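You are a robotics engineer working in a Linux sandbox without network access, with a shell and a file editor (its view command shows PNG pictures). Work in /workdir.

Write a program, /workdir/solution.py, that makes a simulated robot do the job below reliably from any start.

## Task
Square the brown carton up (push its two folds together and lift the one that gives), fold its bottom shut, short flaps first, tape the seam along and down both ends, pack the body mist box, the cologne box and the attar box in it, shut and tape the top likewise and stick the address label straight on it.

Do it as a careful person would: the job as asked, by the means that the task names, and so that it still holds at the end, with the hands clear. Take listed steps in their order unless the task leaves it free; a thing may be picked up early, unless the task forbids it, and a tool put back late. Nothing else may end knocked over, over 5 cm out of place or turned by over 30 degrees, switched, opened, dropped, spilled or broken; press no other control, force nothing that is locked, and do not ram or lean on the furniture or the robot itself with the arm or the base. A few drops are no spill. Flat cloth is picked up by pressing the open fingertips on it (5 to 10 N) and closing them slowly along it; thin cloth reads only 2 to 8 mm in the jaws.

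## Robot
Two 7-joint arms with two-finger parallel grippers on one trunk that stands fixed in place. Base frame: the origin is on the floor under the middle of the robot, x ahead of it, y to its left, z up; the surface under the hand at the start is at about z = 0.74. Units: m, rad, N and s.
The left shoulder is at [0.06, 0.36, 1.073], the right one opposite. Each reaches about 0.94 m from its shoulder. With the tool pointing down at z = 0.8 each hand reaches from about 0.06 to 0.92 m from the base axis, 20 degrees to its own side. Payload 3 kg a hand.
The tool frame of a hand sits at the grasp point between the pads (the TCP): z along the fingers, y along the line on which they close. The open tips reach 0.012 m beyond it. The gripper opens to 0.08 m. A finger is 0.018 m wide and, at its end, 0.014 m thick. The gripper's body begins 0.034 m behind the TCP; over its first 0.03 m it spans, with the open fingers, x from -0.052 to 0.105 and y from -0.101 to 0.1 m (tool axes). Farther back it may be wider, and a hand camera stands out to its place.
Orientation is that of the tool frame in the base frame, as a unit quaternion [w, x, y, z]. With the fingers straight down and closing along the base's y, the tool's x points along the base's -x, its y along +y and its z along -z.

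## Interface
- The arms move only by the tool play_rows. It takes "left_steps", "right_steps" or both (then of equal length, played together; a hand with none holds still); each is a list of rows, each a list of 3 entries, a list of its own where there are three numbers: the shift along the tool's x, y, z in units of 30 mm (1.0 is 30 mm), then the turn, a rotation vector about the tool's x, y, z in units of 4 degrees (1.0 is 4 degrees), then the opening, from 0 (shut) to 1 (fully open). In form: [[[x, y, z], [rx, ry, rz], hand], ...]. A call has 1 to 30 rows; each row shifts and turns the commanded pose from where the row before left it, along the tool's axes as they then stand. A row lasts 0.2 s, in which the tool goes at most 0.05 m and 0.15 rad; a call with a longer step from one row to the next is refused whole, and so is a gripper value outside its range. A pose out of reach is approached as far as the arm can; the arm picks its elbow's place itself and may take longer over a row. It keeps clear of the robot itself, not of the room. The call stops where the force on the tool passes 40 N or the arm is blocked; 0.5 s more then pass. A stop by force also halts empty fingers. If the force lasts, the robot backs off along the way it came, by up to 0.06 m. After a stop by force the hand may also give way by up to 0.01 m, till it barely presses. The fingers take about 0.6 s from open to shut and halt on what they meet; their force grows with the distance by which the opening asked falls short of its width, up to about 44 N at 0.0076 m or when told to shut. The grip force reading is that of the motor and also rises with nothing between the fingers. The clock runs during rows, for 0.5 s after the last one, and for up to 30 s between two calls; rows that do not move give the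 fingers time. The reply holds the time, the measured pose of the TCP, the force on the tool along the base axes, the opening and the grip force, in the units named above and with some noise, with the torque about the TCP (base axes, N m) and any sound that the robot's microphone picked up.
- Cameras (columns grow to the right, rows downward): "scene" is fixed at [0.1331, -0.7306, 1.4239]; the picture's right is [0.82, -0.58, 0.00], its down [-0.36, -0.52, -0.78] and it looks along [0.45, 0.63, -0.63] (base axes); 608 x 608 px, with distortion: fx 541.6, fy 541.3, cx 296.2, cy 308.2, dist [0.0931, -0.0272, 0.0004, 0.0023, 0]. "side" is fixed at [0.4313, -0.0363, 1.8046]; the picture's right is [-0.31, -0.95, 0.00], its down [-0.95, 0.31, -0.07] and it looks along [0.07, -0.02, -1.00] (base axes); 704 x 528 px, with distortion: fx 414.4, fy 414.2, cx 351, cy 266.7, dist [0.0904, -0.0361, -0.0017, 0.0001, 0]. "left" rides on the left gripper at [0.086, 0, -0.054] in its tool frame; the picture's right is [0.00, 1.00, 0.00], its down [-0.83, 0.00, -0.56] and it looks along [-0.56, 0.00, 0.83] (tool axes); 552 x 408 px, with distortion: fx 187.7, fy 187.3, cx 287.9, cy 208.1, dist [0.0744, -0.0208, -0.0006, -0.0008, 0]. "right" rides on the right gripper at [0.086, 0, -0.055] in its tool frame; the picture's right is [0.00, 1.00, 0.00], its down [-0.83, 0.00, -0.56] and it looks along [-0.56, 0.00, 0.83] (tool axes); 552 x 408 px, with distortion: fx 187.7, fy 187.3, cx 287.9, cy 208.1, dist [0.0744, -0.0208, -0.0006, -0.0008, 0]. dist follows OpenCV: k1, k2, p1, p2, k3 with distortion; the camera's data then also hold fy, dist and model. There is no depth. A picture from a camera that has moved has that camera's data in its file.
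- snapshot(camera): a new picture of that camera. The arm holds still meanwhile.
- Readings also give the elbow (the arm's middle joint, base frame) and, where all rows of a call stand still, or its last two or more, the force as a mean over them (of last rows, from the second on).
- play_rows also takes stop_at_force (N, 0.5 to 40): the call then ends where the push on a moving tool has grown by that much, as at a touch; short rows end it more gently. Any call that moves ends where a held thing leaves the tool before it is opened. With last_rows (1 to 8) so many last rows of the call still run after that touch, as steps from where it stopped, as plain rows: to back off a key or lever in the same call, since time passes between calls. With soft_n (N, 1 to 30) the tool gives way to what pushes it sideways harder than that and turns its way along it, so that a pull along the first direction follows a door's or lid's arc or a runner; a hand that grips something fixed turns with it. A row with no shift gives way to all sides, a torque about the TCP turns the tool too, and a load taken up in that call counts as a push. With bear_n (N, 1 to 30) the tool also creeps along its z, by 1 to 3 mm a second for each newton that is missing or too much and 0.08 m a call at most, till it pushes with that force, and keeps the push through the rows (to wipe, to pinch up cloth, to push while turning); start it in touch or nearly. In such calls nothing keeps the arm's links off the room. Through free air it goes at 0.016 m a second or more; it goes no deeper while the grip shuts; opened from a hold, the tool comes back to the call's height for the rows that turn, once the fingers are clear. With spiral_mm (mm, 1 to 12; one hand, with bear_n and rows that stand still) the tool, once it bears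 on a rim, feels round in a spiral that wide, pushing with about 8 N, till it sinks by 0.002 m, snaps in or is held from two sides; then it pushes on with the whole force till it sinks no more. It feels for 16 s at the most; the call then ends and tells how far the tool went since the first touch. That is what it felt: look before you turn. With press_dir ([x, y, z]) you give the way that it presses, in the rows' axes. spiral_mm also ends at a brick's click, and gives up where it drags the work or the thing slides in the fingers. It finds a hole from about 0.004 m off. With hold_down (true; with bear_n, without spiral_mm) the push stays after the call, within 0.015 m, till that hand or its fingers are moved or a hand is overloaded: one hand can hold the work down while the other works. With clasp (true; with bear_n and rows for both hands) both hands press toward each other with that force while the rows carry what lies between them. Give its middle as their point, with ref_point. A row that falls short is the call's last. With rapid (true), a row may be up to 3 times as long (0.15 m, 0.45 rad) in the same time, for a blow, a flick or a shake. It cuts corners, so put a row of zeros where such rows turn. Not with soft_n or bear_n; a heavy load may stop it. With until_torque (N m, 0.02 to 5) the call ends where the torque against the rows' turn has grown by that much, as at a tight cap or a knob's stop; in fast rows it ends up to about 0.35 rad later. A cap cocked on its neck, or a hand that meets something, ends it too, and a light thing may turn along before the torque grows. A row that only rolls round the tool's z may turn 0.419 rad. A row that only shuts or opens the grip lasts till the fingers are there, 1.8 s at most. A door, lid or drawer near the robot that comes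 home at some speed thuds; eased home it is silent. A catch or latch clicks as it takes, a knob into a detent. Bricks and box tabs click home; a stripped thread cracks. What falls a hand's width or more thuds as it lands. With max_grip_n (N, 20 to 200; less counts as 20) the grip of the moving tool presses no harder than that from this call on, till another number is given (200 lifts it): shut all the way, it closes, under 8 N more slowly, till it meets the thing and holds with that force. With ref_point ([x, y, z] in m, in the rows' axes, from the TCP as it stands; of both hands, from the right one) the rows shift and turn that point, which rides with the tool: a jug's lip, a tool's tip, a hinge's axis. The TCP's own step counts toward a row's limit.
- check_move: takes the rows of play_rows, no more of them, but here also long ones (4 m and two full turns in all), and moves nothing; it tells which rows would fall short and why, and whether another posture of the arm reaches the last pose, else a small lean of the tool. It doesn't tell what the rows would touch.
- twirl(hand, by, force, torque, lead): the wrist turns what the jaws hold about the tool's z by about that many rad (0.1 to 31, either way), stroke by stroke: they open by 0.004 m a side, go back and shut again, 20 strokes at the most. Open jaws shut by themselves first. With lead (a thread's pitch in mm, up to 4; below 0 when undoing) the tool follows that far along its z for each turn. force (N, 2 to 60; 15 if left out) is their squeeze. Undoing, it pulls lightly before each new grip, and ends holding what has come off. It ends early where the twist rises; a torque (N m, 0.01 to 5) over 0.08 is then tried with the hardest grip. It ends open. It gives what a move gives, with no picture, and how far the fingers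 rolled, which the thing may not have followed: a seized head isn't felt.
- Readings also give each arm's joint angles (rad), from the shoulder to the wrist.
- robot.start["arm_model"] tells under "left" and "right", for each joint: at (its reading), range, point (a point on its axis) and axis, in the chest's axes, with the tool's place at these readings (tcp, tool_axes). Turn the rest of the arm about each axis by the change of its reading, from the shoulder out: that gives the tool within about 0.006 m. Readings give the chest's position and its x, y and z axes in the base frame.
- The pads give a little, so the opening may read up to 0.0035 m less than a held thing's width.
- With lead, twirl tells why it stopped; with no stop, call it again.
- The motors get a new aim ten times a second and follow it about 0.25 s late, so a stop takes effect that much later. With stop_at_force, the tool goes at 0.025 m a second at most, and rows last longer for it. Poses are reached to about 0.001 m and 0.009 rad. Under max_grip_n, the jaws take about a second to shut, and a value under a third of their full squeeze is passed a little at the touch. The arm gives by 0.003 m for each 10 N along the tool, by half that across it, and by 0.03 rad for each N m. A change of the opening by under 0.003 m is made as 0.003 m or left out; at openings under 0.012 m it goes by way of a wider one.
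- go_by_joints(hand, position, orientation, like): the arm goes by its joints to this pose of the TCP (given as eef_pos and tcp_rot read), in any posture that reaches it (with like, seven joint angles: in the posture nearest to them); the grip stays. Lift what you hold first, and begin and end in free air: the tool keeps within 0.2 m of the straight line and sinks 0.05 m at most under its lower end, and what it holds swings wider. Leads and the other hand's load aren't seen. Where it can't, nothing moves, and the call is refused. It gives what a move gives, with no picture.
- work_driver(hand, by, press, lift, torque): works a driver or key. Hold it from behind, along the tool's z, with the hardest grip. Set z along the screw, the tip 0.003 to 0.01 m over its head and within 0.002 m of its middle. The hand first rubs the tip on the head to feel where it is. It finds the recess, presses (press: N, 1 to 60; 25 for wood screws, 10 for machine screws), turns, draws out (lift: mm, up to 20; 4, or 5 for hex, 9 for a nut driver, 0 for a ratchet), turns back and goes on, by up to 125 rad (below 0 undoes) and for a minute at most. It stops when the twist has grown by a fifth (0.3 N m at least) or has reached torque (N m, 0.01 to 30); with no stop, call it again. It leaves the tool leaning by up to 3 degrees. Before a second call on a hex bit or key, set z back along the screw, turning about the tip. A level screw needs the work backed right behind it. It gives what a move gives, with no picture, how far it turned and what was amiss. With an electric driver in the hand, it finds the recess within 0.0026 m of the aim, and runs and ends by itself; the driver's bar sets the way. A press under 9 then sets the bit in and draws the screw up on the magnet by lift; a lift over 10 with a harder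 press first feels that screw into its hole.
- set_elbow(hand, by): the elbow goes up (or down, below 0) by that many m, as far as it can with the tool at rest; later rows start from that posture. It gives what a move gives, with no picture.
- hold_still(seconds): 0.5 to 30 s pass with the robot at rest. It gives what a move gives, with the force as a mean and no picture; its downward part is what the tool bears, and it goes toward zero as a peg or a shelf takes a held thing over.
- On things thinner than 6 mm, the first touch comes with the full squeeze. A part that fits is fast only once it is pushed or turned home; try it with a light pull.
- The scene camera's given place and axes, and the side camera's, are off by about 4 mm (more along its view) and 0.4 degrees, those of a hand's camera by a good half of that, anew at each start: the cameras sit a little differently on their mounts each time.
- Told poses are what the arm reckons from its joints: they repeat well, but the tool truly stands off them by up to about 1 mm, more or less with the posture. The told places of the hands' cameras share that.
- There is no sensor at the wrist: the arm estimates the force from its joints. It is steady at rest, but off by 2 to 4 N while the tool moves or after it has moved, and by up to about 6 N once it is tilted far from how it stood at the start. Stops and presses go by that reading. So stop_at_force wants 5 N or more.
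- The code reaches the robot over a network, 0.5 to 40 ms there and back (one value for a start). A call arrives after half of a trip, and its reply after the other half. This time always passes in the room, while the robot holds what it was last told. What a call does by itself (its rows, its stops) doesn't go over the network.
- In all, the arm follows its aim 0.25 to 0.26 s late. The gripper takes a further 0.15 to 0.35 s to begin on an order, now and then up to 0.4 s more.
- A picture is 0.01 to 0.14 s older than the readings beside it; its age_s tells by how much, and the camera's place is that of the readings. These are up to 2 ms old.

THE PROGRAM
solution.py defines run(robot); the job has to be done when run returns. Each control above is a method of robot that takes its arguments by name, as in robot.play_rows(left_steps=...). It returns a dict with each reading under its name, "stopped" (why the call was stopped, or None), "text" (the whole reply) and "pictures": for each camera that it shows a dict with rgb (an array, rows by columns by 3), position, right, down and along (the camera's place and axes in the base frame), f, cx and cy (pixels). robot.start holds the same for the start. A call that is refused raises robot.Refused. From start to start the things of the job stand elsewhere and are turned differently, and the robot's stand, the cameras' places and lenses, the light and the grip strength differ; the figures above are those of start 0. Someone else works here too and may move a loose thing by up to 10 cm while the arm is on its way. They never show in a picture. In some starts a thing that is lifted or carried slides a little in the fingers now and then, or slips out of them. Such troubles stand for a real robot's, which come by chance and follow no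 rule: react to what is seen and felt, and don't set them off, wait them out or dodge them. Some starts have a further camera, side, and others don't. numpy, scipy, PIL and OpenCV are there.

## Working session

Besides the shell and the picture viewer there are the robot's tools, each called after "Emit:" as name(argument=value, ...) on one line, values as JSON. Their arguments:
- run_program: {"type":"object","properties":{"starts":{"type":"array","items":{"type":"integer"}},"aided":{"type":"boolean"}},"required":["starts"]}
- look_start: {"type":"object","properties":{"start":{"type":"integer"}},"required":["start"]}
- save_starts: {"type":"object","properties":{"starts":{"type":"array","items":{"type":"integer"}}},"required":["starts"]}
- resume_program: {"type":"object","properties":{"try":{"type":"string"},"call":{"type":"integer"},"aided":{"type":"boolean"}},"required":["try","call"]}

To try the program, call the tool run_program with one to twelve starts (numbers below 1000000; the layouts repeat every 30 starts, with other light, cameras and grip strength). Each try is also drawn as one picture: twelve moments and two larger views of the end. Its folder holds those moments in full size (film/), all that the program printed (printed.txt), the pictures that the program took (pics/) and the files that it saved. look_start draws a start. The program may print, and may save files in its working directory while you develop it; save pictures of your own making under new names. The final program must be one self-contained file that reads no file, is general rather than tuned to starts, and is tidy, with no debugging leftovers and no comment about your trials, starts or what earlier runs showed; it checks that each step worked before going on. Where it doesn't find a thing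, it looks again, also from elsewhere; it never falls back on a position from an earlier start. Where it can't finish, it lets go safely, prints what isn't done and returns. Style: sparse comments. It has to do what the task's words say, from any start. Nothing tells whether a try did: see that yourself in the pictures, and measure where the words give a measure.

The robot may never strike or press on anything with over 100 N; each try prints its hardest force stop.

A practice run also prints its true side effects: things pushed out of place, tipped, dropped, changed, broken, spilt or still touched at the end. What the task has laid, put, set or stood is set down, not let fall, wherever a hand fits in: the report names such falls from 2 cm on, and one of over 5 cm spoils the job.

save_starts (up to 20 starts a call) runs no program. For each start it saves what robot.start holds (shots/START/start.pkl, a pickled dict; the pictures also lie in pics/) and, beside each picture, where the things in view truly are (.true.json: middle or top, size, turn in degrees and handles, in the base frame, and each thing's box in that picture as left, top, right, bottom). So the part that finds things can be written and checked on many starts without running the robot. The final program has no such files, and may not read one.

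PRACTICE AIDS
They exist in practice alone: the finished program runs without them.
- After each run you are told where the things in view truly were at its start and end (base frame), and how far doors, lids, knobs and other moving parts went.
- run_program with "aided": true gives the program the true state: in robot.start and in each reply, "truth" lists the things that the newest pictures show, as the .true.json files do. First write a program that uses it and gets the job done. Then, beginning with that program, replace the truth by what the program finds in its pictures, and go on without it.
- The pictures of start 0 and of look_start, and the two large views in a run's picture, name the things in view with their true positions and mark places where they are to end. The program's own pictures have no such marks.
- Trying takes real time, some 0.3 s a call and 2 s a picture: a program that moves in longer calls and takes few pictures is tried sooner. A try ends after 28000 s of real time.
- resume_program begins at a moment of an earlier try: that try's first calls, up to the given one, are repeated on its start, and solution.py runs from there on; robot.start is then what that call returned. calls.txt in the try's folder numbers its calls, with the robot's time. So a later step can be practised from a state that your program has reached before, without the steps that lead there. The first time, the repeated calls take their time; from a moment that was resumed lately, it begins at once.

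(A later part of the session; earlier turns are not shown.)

```bash
cd /workdir && ls && wc -l src/*.py && cat src/j_job.py
```

```text
__pycache__
bak
dry.sh
ds.sh
e.sh
g.sh
l.sh
mk.sh
old
pics
py.sh
runs
shots
solution.py
src
start0
t.sh
tmp
tools
v.sh
   127 src/a_base.py
   104 src/b_kin.py
   183 src/c_arms.py
   115 src/dev.py
   201 src/e_poses.py
   192 src/f_cam.py
    80 src/g_looks.py
   291 src/h_scene.py
    53 src/i_keys.py
   737 src/j_job.py
  2083 total


# ---------------------------------------------------------------- the job

def need(condition, trouble):
    if not condition:
        raise Failed(trouble)


def hands(pair):
    return dict(zip(HANDS, pair))


class Roller:
    """Leads the gun's roller over the carton with a steady push, and learns from the push where both truly are.

    The push twists the gun in the fingers. That pries weak fingers apart, which then bear more, like a soft spring.
    """

    def __init__(self, arms, carton):
        self.arms, self.carton = arms, carton
        self.offsets, self.doubt = np.zeros(3), np.diag([0.004, 0.003, 0.003]) ** 2
        self.point, self.idle, self.slack = UP_FIRST_END[0], None, None
        self.strength = 0.024 * arms.squeeze(R)

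    @staticmethod
    def effect(slope):
        """How the offsets (the roller's along and across the gun, the carton's along the seam) move the contact."""
        return vec((cos(slope), sin(slope), -1), (0, 0, 0), (sin(slope), -cos(slope), 0))

    @staticmethod
    def lever(point):
        return 0.179 * sin(point[3] + 10 - point[2])

    def twist(self, point, force):
        return force * self.lever(point) - 0.28 * cos(point[3] - 10)

    def give(self, point):
        return 0.00025 + 0.033 * self.lever(point) ** 2

    def hand(self, point, force=0.0, clear=0.0):
        """The pose to ask for, so that arm and fingers, yielding to the force, have the roller at the point."""
        t, twist = rolling(*point, 0.00025 * force - clear), self.twist(point, force)
        pry = math.copysign(0.44 * math.log(max(1, abs(twist) / self.strength)), twist)
        bend = turn(Y, deg(0.033 * force * self.lever(point) + pry), t[:3, 3])
        return self.carton @ pose(-self.effect(point[3]) @ self.offsets) @ bend @ t

    def learn(self, point, excess):
        row = vec(cos(point[2]), 0, sin(point[2])) @ self.effect(point[3])
        gain = self.doubt @ row / (row @ self.doubt @ row + (0.0004 + self.give(point)) ** 2)
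        self.offsets += gain * excess
        self.doubt += 0.0006 ** 2 * np.eye(3) - np.outer(gain, row @ self.doubt)

    def lag(self, point):
        roller = apply(self.carton @ rolling(*point) @ inv(GUN_GRIP), ROLLER)
        return roller - apply(self.arms.measured(R) @ inv(self.arms.aim[R]), roller)

    def hop(self, points):
        """Goes without pressing, as round an edge where the roller would catch, and notes the readings in free air."""
        self.arms.move(right=[self.hand(point, clear=clear) for *point, clear in points], speed=0.03, spin=0.25, rest=2)
        self.idle, self.slack = self.arms.force(R), self.lag(points[-1][:4])

    def press(self, point, force):
        """Returns the push: from the force reading, and on a long lever rather from how far the roller lags."""
        arms, give, self.point = self.arms, self.give(point), point
        arms.move(right=self.hand(point, force), speed=0.03, spin=0.25, rest=2)
        need(arms.width(R) > 0.015, "the tape gun slipped out of the fingers")
        pushes = self.idle - arms.force(R), (self.lag(point) - self.slack) / give
        facing = self.carton[:3, :3] @ vec(cos(point[2]), 0, sin(point[2]))
        push = np.average(pushes, 0, [0.0007 ** 2, give ** 2]) @ facing
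        self.learn(point, (push - force) * give - 0.001 * (push < 1.5))
        return push

    def touch(self, point):
        need(any(self.press(point, 2.5) > 1.5 for _ in range(10)), "the roller did not meet the carton")

    def force(self, point):
        """Enough for the tape to stick, and more where the fingers bear it."""
        return max([5] + [force for force in range(6, 11) if abs(self.twist(point, force)) < 0.85 * self.strength])

    def roll(self, points):
        """The tape is heard to rip off its roll as long as it sticks."""
        more, stuck = 1.0, False
        for point in points:
            force = self.force(point)
            while self.press(point, more * force) < force * (0.8 if "rip" in self.arms.heard else 1.1):
                more *= 1.08
                need(more < 1.7, "the roller lost the carton")
            stuck, self.arms.heard = stuck or "rip" in self.arms.heard, ""
        need(stuck, "the tape did not stick")

    def cut(self):
        for point in CUTTING:
            self.press(point, 5)
            if self.arms.heard.endswith("snap"):
                return
        raise Failed("the tape was not cut")

    def leave(self):
        self.arms.move(right=[self.hand(self.point, clear=clear) for clear in (0.005, 0.035)], speed=0.05, spin=0.3)


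class Job:
    """Each step can be begun anew after a failure."""

    def __init__(self, robot):
        self.arms = Arms(robot)
        self.scene = Scene(self.arms)
        self.loose, self.loads, self.homes, self.lost = list(BOXES), {}, {}, []
        self.stands, self.rooms, self.parked = {}, {}, {}
        self.middle, self.upright, self.aloft = None, False, False

    def steps(self):
        return [("finding the things", self.look), ("squaring the carton up", self.erect),
                ("folding the short bottom flaps", self.fold_short), ("shutting and taping the bottom", self.shut),
                ("turning the carton over", self.turn_over), ("opening the top", self.splay),
                *(("packing the " + name, functools.partial(self.pack, name)) for name in BOXES),
                ("folding the short top flaps", self.fold_short), ("shutting and taping the top", self.shut),
                ("sticking the label on", self.stick_label)]

    def attempt(self, step, tries=6):
        for left in reversed(range(tries)):
            try:
                return step()
            except Failed:
                self.let_go()
                if not left or self.loads:
                    raise

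    def let_go(self):
        for _ in range(4):
            with contextlib.suppress(Failed):
                try:
                    return self.put_down()
                finally:
                    self.back_off()

    def put_down(self):
        arms = self.arms
        if self.aloft:
            drop = min(arms.aim[h][2, 3] for h in HANDS) - TABLE - 0.105
            arms.feel(6, **{h: above(arms.aim[h], -drop) for h in HANDS})
            self.aloft = False
        arms.move(**arms.aim, rest=4)
        for hand, (name, width, _) in list(self.loads.items()):
            if arms.width(hand) < width - 0.007:
                self.lost.append(self.loads.pop(hand)[0])
            else:
                arms.rise(hand, level=TABLE + 0.25 if name in BOXES else 1.15)
                self.put(hand, self.homes[name])

    def back_off(self):
        arms = self.arms
        for hand in HANDS:
            if arms.width(hand) < 0.03 and hand not in self.loads:
                arms.grip([hand], 0.05)
        arms.feel(15, **{h: arms.aim[h] @ shift(z=-0.04) for h in HANDS})
        for hand in R, L:
            try:
                arms.rest(hand)
            except Failed:
                arms.unwind(hand, freely=arms.aim[hand][2, 3] > TABLE + 0.1)
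                raise

    # ------------------------------------------------------------ room to work

    def look(self):
        scene = self.scene
        scene.survey([GUN, "label", "leaflet", "flat carton", *BOXES])
        self.middle = flat_pose(max(0.53, scene.near + 0.12), 0, TABLE + 0.26, -90)
        for stage, beside in ("bottom", None), ("erect", "bottom"), ("pack", None), ("top", "pack"), ("turned", "pack"):
            rim, yaws, keys, body = STAGES[stage]
            near = self.stands.get(beside, self.middle)
            stand = scene.best_stand(rim, yaws, lambda frames: self.fitness(stage, frames) - detours(near, frames))
            way = scene.way(stand, near, carton_shape(rim)) if beside else stand
            self.stands[stage] = stand
            self.rooms[stage] = np.vstack([room_for(stand, keys), moved(stand, body), moved(way, carton_shape(rim))])
        del self.rooms["top"]

    def fitness(self, stage, frames):
        """How well the stage can be worked with the carton in each frame, and the gun and the label be taken."""
        scene, chain = self.scene, self.arms.chains[R]
        scores = [scene.rate(frames, *STAGES[stage][2:])]
        if stage in ("bottom", "top"):
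            at_gun = balls(chain.links(chain.postures(scene.places[GUN] @ GUN_GRIP)[0])[0], GIRTH / 2)
            scores.append([clearance(at_gun, [(t @ ON_SEAM, (0.06, 0.1, 0.25))]) / 0.03 for t in frames])
        if stage == "bottom":
            scores.append(np.maximum(scene.rate(frames, LIFTING), scores[0] - 0.8))
        if stage == "top":
            at_label = moved(scene.places["label"] @ vec(shift(0.05), pose()) @ LABEL_GRIP, hand_shape(0.04))
            scores.append([clearance(at_label, carton_blocks(t, SPLAYED)[:1]) / 0.02 for t in frames])
        return np.min(scores, 0)

    def settle(self, stage):
        """Carries the open carton by its long flaps, just over the table, to where the stage is worked."""
        arms, scene, goal = self.arms, self.scene, self.stands[stage]
        for _ in range(4):
            scene.measure_carton()
            self.make_room()
            if alike(scene.carton, goal, 0.012, 4) or np.abs(scene.flaps[2:]).max() > 28:
                return
            way = scene.way(scene.carton, goal, carton_shape(goal[2, 3]))
            arms.reach(*scene.carton @ pinching(0.035), grip=0.07)
            need(not arms.feel(8, **hands(scene.carton @ pinching(0))), "the fingers came down on the carton")
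            arms.grip(HANDS, 0, 20)
            need(min(map(arms.width, HANDS)) > 0.001, "the fingers missed the flaps")
            arms.both([t @ pinching(0.008) for t in way] + [goal @ pinching(0)], speed=0.08, spin=0.5, rest=1)
            arms.grip(HANDS, 0.06)
            scene.carton, scene.flaps[2:] = goal, 0
        raise Failed("the carton could not be carried to its place")

    def make_room(self):
        for _ in range(6):
            if not self.attempt(self.park):
                return

    def park(self):
        """Moves aside a box that is in the way, or that the hand could not take for packing. False if there is none."""
        scene = self.scene
        self.find_lost()
        room, later = np.vstack(list(self.rooms.values())), carton_blocks(self.stands["pack"], SPLAYED)
        todo, kept = [], {}
        for name in self.loose:
            place = scene.places[name]
            score, grip = self.best_grip(name, PACKING_GRIPS, scene.blocks(name, "flat carton") + later)
            score = min(score, clearance(room, [(place @ shift(z=BOX[2]), BOX)]) / 0.04)
            if score < (0 if place is self.parked.get(name) else 0.4):
                todo.append(name)
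            else:
                kept[name] = moved(place @ grip, hand_shape(0.07))
        stuck = [name for name in todo if self.best_grip(name, PARKING_GRIPS, scene.around(*BOXES))[0] < -0.3]
        if stuck:
            self.draw_out(stuck[0])
        elif todo:
            near = [n for n in self.loose if any(gap(scene.places[n], scene.places[k])[0] < 0.17 for k in todo)]
            name = max(near, key=lambda n: min(0.5, self.best_grip(n, PARKING_GRIPS)[0]) + 0.45 * (n in todo))
            grip = self.take_box(name, PARKING_GRIPS)
            room = np.vstack([room, *(hand for other, hand in kept.items() if other != name)])
            self.parked[name] = above(scene.parking(name, grip, room, later), scene.places[name][2, 3] - TABLE)
            self.put(L, self.parked[name])
        return bool(todo)

    def draw_out(self, name):
        """Slides a box, with the fingertips on its top, to where the hand has room to take it."""
        arms, scene = self.arms, self.scene
        place, blocks = scene.places[name], scene.around(*BOXES)

        def merit(way):
            end = way[-1] @ inv(way[0]) @ place
            room = clearance(moved(way, hand_shape(0.015)), scene.around(name))
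            room += clearance(moved(end, BOX_SHAPE), blocks)
            return room + min(0, arms.chains[L].postures(way)[1].min()) + scene.on_table(end[None, :2, 3])[0]

        way = max((drawing(place, rot(Z, yaw)[:, 0]) for yaw in range(0, 360, 15)), key=merit)
        arms.reach(above(way[-1], 0.02), grip=0.015)
        self.lost.append(name)
        need(not arms.feel(10, left=way[0]), f"the hand cannot get at the {name}")
        depth = arms.press({L: way[0]}, {L: -Z}, 6, 0.0004, first=0.004)[L]
        arms.move(above(way[-1], -depth - 0.002), speed=0.04)

    # ------------------------------------------------------------ taking and putting

    def find_lost(self):
        if self.lost:
            if self.scene.carton is not None and GUN not in self.lost:
                self.scene.measure_carton()
            self.scene.survey(self.lost)
            self.arms.rest(*HANDS)
            if GUN in self.lost:
                self.fetch_gun()
            self.lost = []

    def way_home(self, place):
        """The hand's best way with the fallen gun; where none will do, one to a handier spot."""
        scene, blocks = self.scene, self.scene.around(GUN)

        def merit(way):
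            return min(0.5, *scene.rate(way, AT_GUN, blocks=blocks))

        goals = [self.homes[GUN] @ turn(Z, yaw) for yaw in (0, 30, -30, 60, -60, 90)]
        room = moved([pose(), shift(0.17 * (place[2, 2] < 0))], GUN_SHAPE)
        goals.sort(key=lambda goal: clearance(moved(goal, room), blocks) < 0)
        grips = [(camera, lean) for lean in (0, 22) for camera in (-X, X)]
        way = max((fetching(place, goal, *grip) for goal in goals for grip in grips), key=merit)
        spot = vec(max(0.55, scene.near + 0.12), -0.47)
        if merit(way) < 0 and math.dist(spot, place[:2, 3]) > 0.05:
            return max([way] + [shifting(place, spot, *grip) for grip in grips], key=merit)
        return way

    def fetch_gun(self):
        """Brings the fallen gun back to its place, in more than one go if it has to be turned over or round."""
        arms, scene = self.arms, self.scene
        for _ in range(6):
            place = scene.places[GUN]
            if np.less(gap(place, self.homes[GUN]), (0.04, 0.25)).all():
                return
            grip, *way = self.way_home(place)
            arms.reach(right=above(grip, 0.05), grip=0.08)
            if self.grasp(R, grip, 0.07, (0.017, 0.036), 200 if place[2, 2] > -0.5 else 20):
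                try:
                    arms.rise(R, level=way[0][2, 3], speed=0.08)
                    arms.travel(right=way[0])
                    arms.move(right=way[:-1], speed=0.06)
                finally:
< truncated lines 338-483 >
...lat), "the flat carton was not where it had been")
        arms.both(above(flat @ at_folds(0.014), 0.02), speed=0.05, grip=0.05)
        need(not arms.feel(12, **hands(above(flat @ at_folds(0.014), 0.003))), "the fingers came down on something")
        arms.both([flat @ at_folds(0.007), flat @ at_folds(0)], speed=0.012, rest=2)
        arms.both(flat @ lifting_fold(5), speed=0.012)
        arms.both([flat @ lifting_fold(angle) for angle in range(10, 26, 5)], speed=0.04, rest=2)
        need((arms.force(R) - arms.force(L)) @ flat[:3, 0] > 9, "the fold did not come up")
        return flat

    def erect(self):
        arms, scene = self.arms, self.scene
        if scene.carton is not None:
            return
        flat = self.squeeze()
        ends = [apply(t, (-0.009, 0, TIP)) for t in lifting_fold(25)]
        slope = deg(math.asin(unit(ends[1] - ends[0])[2]))
        low = flat @ pose((ends[0] + ends[1]) / 2, rot(Y, -slope))
        frames = [above(low, z) for z in (0.025, 0.05, 0.075)]
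        frames += [blend(frames[-1], self.middle, min(1, f)) for f in np.arange(1, 16) / 5]
        angles = np.interp(range(18), (0, 7, 10, 17), (28, 38, 55, 100))
        tilts = [(np.interp(a, (25, 55, 100), (8 - slope, 20, 90)), np.interp(a, (25, 55, 100), (20 + slope, 30, 90)))
                 for a in angles]
        self.aloft = True
        arms.both([frame @ between_folds(a, tilt) for frame, a, tilt in zip(frames, angles, tilts)] + [
            self.middle @ between_folds(OVERBEND)], speed=0.08, spin=0.5)
        line = self.stands["erect"] @ FOLD_LINE
        frames = [self.middle @ turn(X, -roll) for roll in range(10, 91, 10)]
        frames += [blend(frames[-1], above(line, 0.1), f) for f in (0.25, 0.5, 0.75, 1)] + [above(line, 0.02)]
        arms.both([frame @ between_folds(OVERBEND) for frame in frames], speed=0.08, spin=0.5)
        arms.both([line @ between_folds(OVERBEND), line @ between_folds(60, gap_width=0.02)], speed=0.04)
        scene.carton, self.aloft = self.stands["erect"], False
        del scene.places["flat carton"], self.rooms["flat"]
        self.withdraw(turn(X, -90) @ between_folds(90, gap_width=0.1))

    def withdraw(self, pair):
        """Level hands turn down again only where they point across their forearms, lest a wrist lock."""
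        self.arms.reach(*above(self.middle, 0.11) @ pair, level=TABLE + 0.37)
        self.arms.rest(*HANDS)

    # ------------------------------------------------------------ folding and taping

    def fold_short(self):
        scene = self.scene
        for _ in range(4):
            scene.measure_carton()
            if scene.flaps[:2].min() < 62:
                self.push_short()
            elif scene.flaps[2:].min() < -25:
                self.raise_long()
            else:
                return
        raise Failed("the flaps did not stay folded")

    def push_short(self):
        """Bends the short flaps well past shut, since they spring back, and leaves along their arc."""
        arms, scene = self.arms, self.scene
        way = [(-0.02, 0.045), (0.028, 0.032), (0.028, 0), (0.024, -0.02 if self.upright else -0.024),
               (0.04, -0.014), (0.042, 0.004), (0.035, 0.03), (0.02, 0.1)]
        way = [scene.carton @ pushing(*point, tilt=20 * self.upright)
               for point in [(-0.08, 0.02), (-0.06, 0.02), (-0.045, 0.028)] * self.upright + way]
        arms.reach(*way[0], grip=0.08)
        arms.both(way[1:-4], speed=0.04, rest=10)
        arms.both(way[-4:], speed=0.05)
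        scene.flaps[:2], scene.skew = 80, 0.0

    def raise_long(self):
        arms, scene = self.arms, self.scene
        arms.reach(*scene.carton @ raising(-65), grip=0.06)
        arms.both([scene.carton @ raising(angle) for angle in range(-55, 16, 10)], speed=0.04, rest=10)
        arms.both([scene.carton @ raising(angle) for angle in (0, -15, -30, -45)], speed=0.06)
        scene.flaps[2:] = -10

    def shut(self):
        arms, scene = self.arms, self.scene
        self.settle("top" if self.upright else "bottom")
        if scene.flaps[2:].min() < 40:
            self.fold_long()
            scene.measure_carton()
        if scene.flaps[2:].min() < 75 or not scene.is_taped():
            self.hold_seam()
            self.tape()
            need(scene.is_taped(), "the tape does not lie along the seam and down both ends")
        self.tidy_gun()
        arms.rest(*HANDS)

    def hold_seam(self):
        arms, scene = self.arms, self.scene
        arms.rest(R)
        on_seam = scene.carton @ ON_SEAM
        arms.reach(above(on_seam, 0.055), level=on_seam[2, 3] + 0.1, grip=0.08)
        arms.play({L: [(above(on_seam, z), np.interp(z, (0.005, 0.045), (0.045, 0.08)))
                       for z in np.linspace(0.05, 0, 13)]})
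        self.hold(on_seam, 20)
        scene.flaps[:] = 90
        scene.measure_carton([R])

    def fold_long(self):
        """Pushes one long flap after the other shut by its edge; they spring back half way."""
        arms, scene = self.arms, self.scene
        carton = scene.carton

        def edge(out, first, last):
            return [carton @ on_edge(out, angle) for angle in np.linspace(first, last, 2 + int(abs(last - first) / 12))]

        near, far = np.where(scene.flaps[2:] > 20, scene.flaps[2:], np.minimum(scene.flaps[2:], 0)) - 12
        arms.reach(carton @ ON_SHORT_FLAPS, carton @ shift(y=0.05, z=0.03) @ on_edge(Y, far), grip=0.08)
        arms.move(right=carton @ on_edge(Y, far), speed=0.08)
        arms.move(right=edge(Y, far, 56), speed=0.035, rest=1)
        arms.move([above(arms.aim[L], 0.03), carton @ OVER_NEAR_FLAP], speed=0.1)
        arms.reach(carton @ shift(y=-0.02) @ on_edge(-Y, near), level=carton[2, 3] + 0.1)
        arms.move(right=edge(Y, 56, 88), speed=0.035)
        arms.move(edge(-Y, near, 28), speed=0.035, rest=2)
        arms.move(right=edge(Y, 88, 40) + [carton @ shift(y=0.06, z=0.05) @ on_edge(Y, 40)], speed=0.08)
        arms.move(edge(-Y, 28, 88), speed=0.035, rest=15)
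        arms.move(edge(-Y, 88, 40), speed=0.08)
        scene.flaps[2:] = 50

    def hold(self, start, force):
        """The left hand, which already bears on the flaps, goes down until it holds the carton with that force."""
        for depth in np.arange(0.002, 0.016, 0.0015):
            self.arms.move(above(start, -depth), speed=0.02, rest=2)
            if self.arms.force(L)[2] > force - 3:
                return
        raise Failed("the hand did not come down on the flaps")

    def tape(self):
        arms, carton = self.arms, self.scene.carton
        self.take_gun()
        roller = Roller(arms, carton)
        arms.reach(right=roller.hand(UP_FIRST_END[0], clear=0.025), level=carton[2, 3] + 0.24)
        self.check_load(R)
        try:
            self.roll_tape(roller)
        finally:
            roller.leave()
        arms.move(above(arms.aim[L], 0.1), above(arms.aim[R], 0.1), speed=0.12)
        arms.move(right=carton @ rolling(0, 0.1, -90, -105), speed=0.15)
        self.put(R, self.homes[GUN])

    def roll_tape(self, roller):
        """The left hand holds the carton all along, and steps off the seam when the roller has the flaps."""
        arms, carton = self.arms, self.scene.carton
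        arms.heard = ""
        roller.hop([(*UP_FIRST_END[0], 0.012)])
        roller.touch(UP_FIRST_END[0])
        roller.roll(UP_FIRST_END)
        roller.hop(ROUND_FIRST_EDGE)
        roller.roll(ONTO_SEAM)
        arms.move(above(arms.aim[L], 0.04), speed=0.05)
        arms.travel(carton @ shift(0, -0.01, 0.04) @ BESIDE_SEAM, grip=0.08)
        arms.move([above(carton @ BESIDE_SEAM, 0.015), carton @ BESIDE_SEAM], speed=0.05)
        self.hold(carton @ BESIDE_SEAM, 16)
        roller.roll(ALONG_SEAM)
        roller.hop(ROUND_SECOND_EDGE)
        roller.touch(DOWN_SECOND_END[0])
        roller.roll(DOWN_SECOND_END)
        roller.cut()

    # ------------------------------------------------------------ packing

    def swivel(self, goal):
        """Moves the upended carton, which has no flaps to be taken by, between the fingertips of both hands."""
        arms, scene, start = self.arms, self.scene, self.scene.carton
        arms.reach(*start @ hugging(0.025), grip=0.04)
        arms.press(hands(start @ hugging(0.006)), {L: start[:3, 1], R: -start[:3, 1]}, 9, 0.0003, first=0.006)
        hold = inv(start) @ vec(arms.aim[L], arms.aim[R])
        way = [above(t, 0.008) for t in scene.way(start, goal, carton_shape(UPENDED))]
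        arms.both([t @ hold for t in (*way, goal)] + [goal @ hugging(0.025)], speed=0.04, spin=0.4)
        scene.carton = goal
        scene.measure_carton()

    def turn_over(self):
        arms, scene = self.arms, self.scene
        if self.upright:
            return
        scene.measure_carton()
        if scene.rate(scene.carton, LIFTING)[0] < -0.5:
            self.swivel(self.stands["erect"])
        start = scene.carton @ DIAGONAL
        end = self.stands["turned"] @ TURNED_DIAGONAL
        arms.reach(*above(self.middle, 0.11) @ clasping(0.1, 76), grip=0.036)
        arms.reach(*start @ clasping(0.025, 76))
        inward = {L: start[:3, 0], R: -start[:3, 0]}
        depth = arms.press(hands(start @ clasping(0.006, 76)), inward, 10, 0.0004, first=0.006)
        width = 0.006 - (depth[L] + depth[R]) / 2
        frames = [blend(above(start, 0.11), self.middle, f) for f in np.linspace(0, 1, 5)]
        frames += [self.middle @ turn(X, -spin) for spin in range(20, 181, 20)]
        frames += [blend(frames[-1], above(end, 0.11), f) for f in (0.25, 0.5, 0.75, 1)]
        self.aloft = True
        arms.both([above(start, 0.043) @ clasping(width, 76), *(frame @ clasping(width, 90) for frame in frames),
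                   above(end, 0.025) @ clasping(width, 104)], speed=0.08, spin=0.55)
        arms.both(end @ clasping(width, 104), speed=0.025, rest=2)
        arms.both(above(end, 0.002) @ clasping(0.025, 104), speed=0.04)
        scene.carton, scene.flaps[:], self.upright, self.aloft = self.stands["turned"], 0, True, False
        del self.rooms["bottom"]
        self.withdraw(turn(X, 180) @ clasping(0.1, 104))

    def splay(self):
        """Bends the top flaps out of the hand's way."""
        arms, scene = self.arms, self.scene
        self.settle("pack")
        for axis, most in (Y, -80), (X, -98):
            arms.reach(*scene.carton @ splaying(axis, 16), grip=0.04, level=TABLE + 0.25)
            arms.both([scene.carton @ splaying(axis, angle) for angle in np.linspace(0, most, 9)], speed=0.04, rest=5)
            arms.both([scene.carton @ splaying(axis, angle) for angle in np.linspace(most, 0.35 * most, 4)], speed=0.06)
        scene.flaps[:] = SPLAYED
        scene.measure_carton()
        need((scene.flaps - SPLAYED).max() < 24, "the top flaps did not stay open")
        self.stands["pack"], self.rooms = scene.carton, {"pack": moved(scene.carton, SPLAYED_SHAPE)}
        arms.rest(*HANDS)

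    def pack(self, name):
        arms, scene = self.arms, self.scene
        if name not in self.lost or not scene.is_packed(name):
            self.find_lost()
            if self.best_grip(name, PACKING_GRIPS)[0] < 0:
                self.make_room()
            goal = scene.carton @ BOX_PLACES[-len(self.loose)]
            self.take_box(name, PACKING_GRIPS)
            self.carry(L, above(goal, 0.18))
            arms.move(above(goal, 0.05), speed=0.1)
            arms.feel(10, left=goal)
            self.check_load(L)
            arms.grip([L], arms.width(L) + 0.01)
            self.lost.append(self.loads.pop(L)[0])
            need(scene.is_packed(name), f"the {name} is not in the carton")
        self.lost.remove(name)
        self.loose.remove(name)
        del scene.places[name]

    # ------------------------------------------------------------ the label

    def take_label(self):
        """Pinches the label's corner from the side, or aslant if it is too far off. Returns how it is held."""
        arms = self.arms
        place = self.hover("label", lambda at: {R: at @ pose((0.02, -0.03, FEEDER + 0.13), axes(-Z, -Y))})
        slants = [(yaw, place @ turn(Z, yaw, LABEL_GRIP[:3, 3])) for yaw in range(0, -41, -8)]
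        margins = arms.chains[R].postures([t @ shift(0.05) @ LABEL_GRIP for _, t in slants])[1]
        yaw, place = slants[np.minimum(0.05, margins).argmax()]
        arms.reach(right=place @ shift(0.05) @ LABEL_GRIP, grip=0.04, level=TABLE + 0.22)
        arms.move(right=place @ LABEL_GRIP, speed=0.04, rest=1)
        arms.move(right=above(place @ LABEL_GRIP, 0.006), speed=0.006, grip=0, max_grip_n=20, rest=3)
        peeling = [place @ shift(x, -0.002, z) @ LABEL_GRIP for x, z in ((0, 0.012), (0.003, 0.03), (0.008, 0.1))]
        arms.move(right=peeling, speed=0.03)
        return turn(Y, -yaw) @ LABEL_HELD

    def stick_label(self):
        arms, scene = self.arms, self.scene
        scene.measure_carton()
        arms.rest(*HANDS)
        if scene.see_label(scene.carton @ LABEL_PLACE) is None:
            arms.rest(L)
            self.lay_label(self.take_label())
        lie = scene.see_label(scene.carton @ LABEL_PLACE)
        need(lie is not None and abs(yaw_of(lie)) < 8, "the label does not lie straight on the carton")
        arms.rest(*HANDS)

    def lay_label(self, held):
        """The right hand lays the label's free edge on, the left presses that down and then the rest."""
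        arms, scene, carton = self.arms, self.scene, self.scene.carton
        arms.reach(right=carton @ labelling(0.03) @ LABEL_HELD @ inv(held), level=TABLE + 0.22)
        slide = scene.see_label(arms.measured(R) @ held)
        need(slide is not None, "the label is not in the fingers")
        mend = LABEL_HELD @ inv(held if alike(slide, pose(), 0.006, 4) else held @ slide)
        arms.travel(carton @ shift(y=-0.02, z=0.09) @ ON_LABEL, carton @ labelling(0.03) @ mend)
        arms.move(right=carton @ labelling(0.0005) @ mend, speed=0.03, rest=2)
        arms.move(above(carton @ ON_LABEL, 0.01), grip=0.03, speed=0.08)
        arms.press({L: above(carton @ ON_LABEL, 0.004)}, {L: -Z}, 5, 0.0004, first=0.003)
        arms.move(right=carton @ labelling(0.004) @ mend, grip=0.008, rest=5)
        arms.move(right=[carton @ labelling(0.002, back) @ mend for back in (0.012, 0.04)], speed=0.025)
        arms.move(above(arms.aim[L], 0.02), carton @ labelling(0.05, 0.06), speed=0.06, grip=0.04)
        for across in 0.022, 0.044, -0.004:
            over = carton @ shift(y=across, z=0.004) @ ON_LABEL
            arms.move(above(over, 0.01), speed=0.06)
            arms.press({L: over}, {L: -Z}, 8, 0.0004, first=0.003)
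            arms.move(above(over, 0.01), speed=0.06)
        arms.rest(*HANDS)


def run(robot):
    job = Job(robot)
    steps = job.steps()
    for k, (_, step) in enumerate(steps):
        try:
            job.attempt(step)
        except (Failed, robot.Refused) as trouble:
            print(f"Stopped: {trouble}. Not done: " + "; ".join(name for name, _ in steps[k:]) + ".")
            return
```

```bash
cd /workdir && cat src/a_base.py src/e_poses.py
```

```text
"""Squares up, tapes, packs and labels a carton with two arms, by what the two hand cameras see."""
import contextlib
import functools
import itertools
import math

import cv2
import numpy as np
from scipy import ndimage
from scipy.spatial.transform import Rotation

L, R = HANDS = "left", "right"
SIDE = {L: 1, R: -1}
X, Y, Z = np.eye(3)
rad, deg = math.radians, math.degrees


class Failed(Exception):
    pass


# ---------------------------------------------------------------- geometry

def sin(degrees):
    return math.sin(rad(degrees))


def cos(degrees):
    return math.cos(rad(degrees))


def vec(*a):
    return np.array(a, float)


def unit(v):
    v = np.asarray(v, float)
    return v / np.linalg.norm(v)


def wrap(a, period=360.0):
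    return (a + period / 2) % period - period / 2


def rot(axis, degrees):
    return Rotation.from_rotvec(unit(axis) * rad(degrees)).as_matrix()


def pose(p=(0, 0, 0), r=None):
    t = np.eye(4)
    t[:3, 3] = p
    if r is not None:
        t[:3, :3] = r
    return t


def shift(x=0.0, y=0.0, z=0.0):
    return pose((x, y, z))


def above(t, height):
    return shift(z=height) @ t


def at_height(t, z):
    return above(t, z - t[2, 3])


def turn(axis, degrees, about=(0, 0, 0)):
    r = rot(axis, degrees)
    return pose(np.asarray(about, float) - r @ np.asarray(about, float), r)


def flat_pose(x, y, z, yaw):
    return pose((x, y, z), rot(Z, yaw))


def inv(t):
    return pose(-t[:3, :3].T @ t[:3, 3], t[:3, :3].T)


def apply(t, p):
    return np.asarray(p, float) @ t[:3, :3].T + t[:3, 3]


def yaw_of(t):
    return deg(math.atan2(t[1, 0], t[0, 0]))


def axes(z, x):
    z = unit(z)
    x = unit(np.asarray(x, float) - np.dot(x, z) * z)
    return np.column_stack([x, np.cross(z, x), z])


def turn_between(a, b):
    return Rotation.from_matrix(a[:3, :3].T @ b[:3, :3]).as_rotvec()


def blend(a, b, f):
    r = a[:3, :3] @ Rotation.from_rotvec(turn_between(a, b) * f).as_matrix()
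    return pose(a[:3, 3] + (b[:3, 3] - a[:3, 3]) * f, r)


def gap(a, b):
    return np.linalg.norm(a[:3, 3] - b[:3, 3]), np.linalg.norm(turn_between(a, b))


def alike(a, b, distance, degrees):
    return gap(a, b)[0] < distance and abs(wrap(yaw_of(a) - yaw_of(b), 180)) < degrees


def down(yaw):
    """Fingers down; at yaw 0 the camera is on the robot's side of them."""
    return rot(Z, yaw) @ axes(-Z, -X)


def leaning(about_x, about_y, yaw):
    return Rotation.from_rotvec(np.radians([about_x, about_y, 0])).as_matrix() @ down(yaw)


def lean_and_yaw(t, near):
    axis = np.cross(-Z, t[:3, 2])
    size = np.linalg.norm(axis)
    lean = axis[:2] / max(size, 1e-9) * deg(math.atan2(size, -t[2, 2]))
    upright = (leaning(*lean, 0) @ down(0).T).T @ t[:3, :3]
    return np.append(lean, near + wrap(yaw_of(upright) + 180 - near))


# ---------------------------------------------------------------- the things, and how the hands meet them
# The standing carton's frame has x along the seam, toward where the tape ends, and lies at the height of its rim.
# A pair holds the left and the right hand's pose.

TABLE = 0.74
CARD, FLAP = 0.0035, 0.0705
INNER = vec(0.1, 0.07, 0)
OUTER = INNER + CARD
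SIDES = -X, X, -Y, Y
UPENDED, UPRIGHT = TABLE + 0.168, TABLE + 0.1
SHUT = 0.0055
TIP = 0.012
FLAT = vec(0.1685, 0.122, 0)
BOX = vec(0.05, 0.026, 0.018)
LABEL = vec(0.038, 0.04, 0)
FEEDER = 0.075
GUN = "tape gun"
HANDLE = vec(-0.088, -0.0178, 0.0303)
HUB = vec(0.0356, 0.0093, 0.054)
ROLLER = vec(0.1363, -0.0485, 0.029)
GUN_GRIP = pose((-0.04, -0.0175, 0.029), down(0))
GUN_SHAPE = np.vstack([balls(np.linspace((-0.14, -0.0175, 0.029), (-0.03, -0.0175, 0.029), 6), 0.017),
                       balls([HUB + (0.03 * cos(a), 0.03 * sin(a), -0.025) for a in range(0, 360, 45)], 0.032),
                       balls(np.linspace((0.02, -0.04, 0.029), (0.13, -0.04, 0.029), 4), 0.029)])
BOX_SHAPE = balls(grid([-0.032, 0, 0.032], [-0.008, 0.008], [0.018]), 0.021)
LABEL_GRIP = pose((0.032, -0.031, FEEDER), axes((-cos(38), 0, -sin(38)), -Y))


def rectangle(half, z):
    return vec((-1, -1, 0), (1, -1, 0), (1, 1, 0), (-1, 1, 0)) * half + Z * z


def hoops(*outlines):
    return balls(np.vstack([np.linspace(c, np.roll(c, -1, 0), 9).reshape(-1, 3) for c in outlines]), 0)


def carton_shape(rim):
    return hoops(*(rectangle(OUTER, z) for z in (TABLE - rim + 0.02, TABLE - rim + 0.07, FLAP)))


def on_flap(out, angle, along, off=0.0):
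    """A point on the flap at the side `out`, folded in by that angle, `off` its inner face."""
    hinge = out * INNER + Z * CARD * abs(out[1])
    return hinge + (Z * cos(angle) - out * sin(angle)) * along + (out * cos(angle) + Z * sin(angle)) * off


def tips_at(point, out, tilt):
    """The hand leans toward `out` by tilt, with its camera on that side."""
    return pose(point, axes(-Z * cos(tilt) - out * sin(tilt), out * cos(tilt) - Z * sin(tilt))) @ shift(z=-TIP)


def corners_at(point, out, tilt):
    """The leading corners of both fingertips at a point."""
    return tips_at(point, out, tilt) @ shift(0.009 if tilt <= 90 else -0.009)


def dragging(height):
    return vec(*(tips_at(out * 0.115 + Z * height, out, 0) for out in (-X, X)))


def at_folds(gap_width):
    return vec(corners_at(vec(-0.166 - gap_width, 0, 0.0035), -X, 8),
               corners_at(vec(0.165 + gap_width, 0, 0.0068), X, 16))


def lifting_fold(angle):
    return vec(at_folds(0)[0], corners_at(vec(0.03 + 0.135 * cos(angle), 0, 0.004 + 0.14 * sin(angle)), X, 20))


def between_folds(angle, tilts=(90, 90), gap_width=0.0):
    """The hands at the two folds of the carton, which is open by that angle, in the frame of the line between them."""
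    half = math.hypot(0.1 + 0.07 * cos(angle), 0.07 * sin(angle)) + gap_width
    return vec(*(corners_at(out * half, out, tilt) for out, tilt in zip((-X, X), tilts)))


def pushing(inside, height, tilt=0):
    """The back of one finger of each open hand on a short flap, the other finger outside the wall."""
    hand = turn(X, -tilt) @ pose(Z * TIP, axes(-Z, -Y))
    return vec(*(pose(out * (INNER[0] - inside + 0.056) + (0, -0.03 * sin(tilt), height + 0.009 * sin(tilt))) @ hand
                 for out in (-X, X)))


def pinching(height):
    return vec(*(tips_at(vec(0.05, 0.072, 0) * s + Z * (0.044 + height), X * s, 15) for s in (-1, 1)))


def hugging(gap_width):
    return vec(*(corners_at(out * (OUTER[1] + gap_width) - Z * 0.02, out, 25) for out in (-Y, Y)))


def on_edge(out, angle):
    tilt = np.interp(angle, (-30, 0, 56, 90), (50, 45, 42, 27)) + 5 * out[1]
    return tips_at(on_flap(out, angle, FLAP, CARD), out, tilt)


def splaying(axis, angle):
    tilt = np.interp(angle, (-100, -50, 16), (-10, 0, 30 if axis[1] else 10))
    return vec(*(tips_at(on_flap(out, angle, 0.058, -0.009 * abs(cos(angle + tilt))), out, tilt)
                 for out in (-axis, axis)))


def raising(angle):
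    return vec(*(corners_at(on_flap(out, angle, FLAP, CARD) - Z * 0.014, out, tilt)
                 for out, tilt in ((-Y, 0), (Y, 22))))


def clasping(gap_width, tilt):
    """The open fingers astride two opposite upright edges, in the frame of the line between them."""
    return vec(*(corners_at(out * (0.1106 + gap_width) + Z * math.copysign(0.009, 90 - tilt), out, tilt)
                 for out in (-X, X)))


def rolling(along, height, facing, slope, depth=0.0):
    """The hand with the gun, whose roller is pressed `depth` into a point of the seam's plane."""
    centre = vec(along, 0, SHUT + height) + vec(cos(facing), 0, sin(facing)) * (depth - 0.0155)
    return pose(centre, axes(Y, vec(cos(slope), 0, sin(slope)))) @ pose(-ROLLER) @ GUN_GRIP


def lifting(place, grip, squeeze):
    """The hand's way up with a thing. The gun would droop in weak fingers, so these first tip it up on its edge."""
    roll = deg(math.acos(np.clip(squeeze / 30, 0.6, 1))) * (grip is GUN_GRIP)
    yaw = np.clip(-15 - yaw_of(place), -45, 0) * roll / 50
    return [above(place @ turn(Z, yaw * part) @ turn(X, roll * part, -0.06 * Y) @ grip, z)
            for part, z in [(0.25, 0), (0.5, 0), (0.8, 0)] * (roll > 0) + [(1, 0.02)]]


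def fetching(place, goal, camera, lean):
    """The hand's way with the fallen gun, from a grip with the camera toward that end until it lies right side up.

    A gun on its edge is tipped over where it is. An upturned one hangs by its handle's end and is drawn over its nose.
    """
    side = round(place[2, 2])
    grip = pose(HANDLE + X * (0.048 if side > 0 else -0.045), axes(-Z * (side or 1), camera))
    if side > 0:
        grip = above(grip, 0.02 * sin(lean)) @ turn(Y, lean)
        way = [above(goal @ grip, z) for z in (0.24, 0.02, 0)]
    elif side == 0:
        end, along = apply(place, grip[:3, 3]), unit(np.cross(place[:3, 2], Z))
        grip = pose(end + Z * 0.007, axes(-Z, along * camera[0]))
        return [above(turn(along, roll, vec(*end[:2], TABLE)) @ grip, z)
                for roll, z in ((0, 0), (0, 0.03), (42, 0.055), (42, 0.045))]
    else:
        arc = [(0, 0, 0.09), (0, 40, 0.01), *((angle, 40 * cos(angle), 0) for angle in range(10, 81, 10)), (84.4, 0, 0)]
        way = [goal @ pose((0.225 - 0.36 * sin(angle), HANDLE[1], 0.295 * cos(angle) + z),
                           rot(Y, -tilt) @ axes(-Z, -camera))
               for angle, tilt, z in arc]
    return [place @ grip, *way]


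def shifting(place, spot, camera, lean):
    """The hand's way as it draws the fallen gun toward a spot, on the side on which it lies."""
    point = apply(place, HANDLE + X * (0.04 if round(place[2, 2]) else -0.045))
    grip = pose(point + Z * 0.007, axes(-Z, place[:3, :3] @ camera)) @ turn(Y, lean)
    end = shift(*np.clip(spot - place[:2, 3], -0.12, 0.12)) @ grip
    return [grip, above(grip, 0.03), above(end, 0.03), end]


def drawing(place, out):
    """The hand's way as it draws a box toward `out`."""
    return vec(*(tips_at(apply(place, Z * (2 * BOX[2] + 0.01)) + out * by, out, 35) for by in (-0.003, 0.05, 0.1)))


def box_grip(offset=0.036, roll=0, pitch=0):
    return shift(offset, 0, 0.034) @ turn(X, roll) @ turn(Y, pitch) @ pose(r=axes(-Z, X))


def box_in(along, roll, pitch, floor):
    """A box lies across the carton with one end just over the floor: the hand does not fit in any deeper."""
    box = pose(r=Rotation.from_rotvec(np.radians([-pitch, roll, 0])).as_matrix() @ rot(Z, -90))
    corner = min(rectangle(BOX, 0), key=lambda c: apply(box, c)[2])
    low, hand = apply(box, corner), box @ box_grip()
    return shift(along + corner[1] - low[0], -0.028 - hand[1, 3], TABLE - UPRIGHT + floor - low[2]) @ hand


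def labelling(height, back=0.0):
    return pose((0.031, -0.005, SHUT + height), axes((0, -cos(18), -sin(18)), X)) @ shift(z=-0.07 - back)


FOLD_LINE = shift(z=-0.0455) @ turn(Z, 38) @ turn(X, -90)
OVERBEND = 134
ON_SHORT_FLAPS = pose((0, -0.035, 0.0075), axes(-Z, -Y))
OVER_NEAR_FLAP = shift(0, -0.04, 0.092) @ ON_SHORT_FLAPS
ON_SEAM = pose((0.03, 0, SHUT + 0.0023), axes(-Z, X - Y)) @ turn(Y, -15) @ shift(z=-TIP)
BESIDE_SEAM = tips_at(vec(0, -0.053, SHUT + 0.005), -Y, 36)
ON_LABEL = tips_at(vec(0, 0.013, SHUT + 0.004), -Y, 25)
LABEL_HELD = inv(pose(r=axes(-X, -Y))) @ turn(X, -8) @ turn(Y, -9) @ flat_pose(-0.033, 0.033, 0, -3.5)
LABEL_PLACE = flat_pose(0, 0.033, SHUT, 90)
BOX_PLACES = box_in(0.063, -18, 21, 0.008), box_in(-0.063, 18, 21, 0.008), box_in(0, 0, 25, 0.007)
# The roller's way: along the seam, height over the top, the direction in which it presses, the gun's slope.
UP_FIRST_END = [(-0.1035, height, 0, -70) for height in (-0.044, -0.026, -0.007)]
ONTO_SEAM = [(-0.0955, 0, -90, -72), (-0.08, 0, -90, -76), (-0.06, 0, -90, -80)]
ALONG_SEAM = [(along, 0, -90, slope)
              for along, slope in ((-0.025, -92), (0.01, -103), (0.045, -115), (0.075, -127), (0.099, -138))]
DOWN_SECOND_END = [(0.1035, height, -180, -142) for height in (-0.009, -0.026, -0.043)]
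ROUND_FIRST_EDGE = [(*UP_FIRST_END[-1], 0.006), (-0.1035, 0, -30, -70, 0.008), (-0.1035, 0, -70, -70, 0.011),
                    (*ONTO_SEAM[0], 0.011)]
ROUND_SECOND_EDGE = [(0.102, 0, -90, -140, 0.003), (0.1035, 0, -135, -142, 0.006), (0.1035, 0, -180, -142, 0.008),
                     (*DOWN_SECOND_END[0], 0.007)]
CUTTING = [(0.1035, -0.043, -180, slope) for slope in range(-136, -116, 3)]
```

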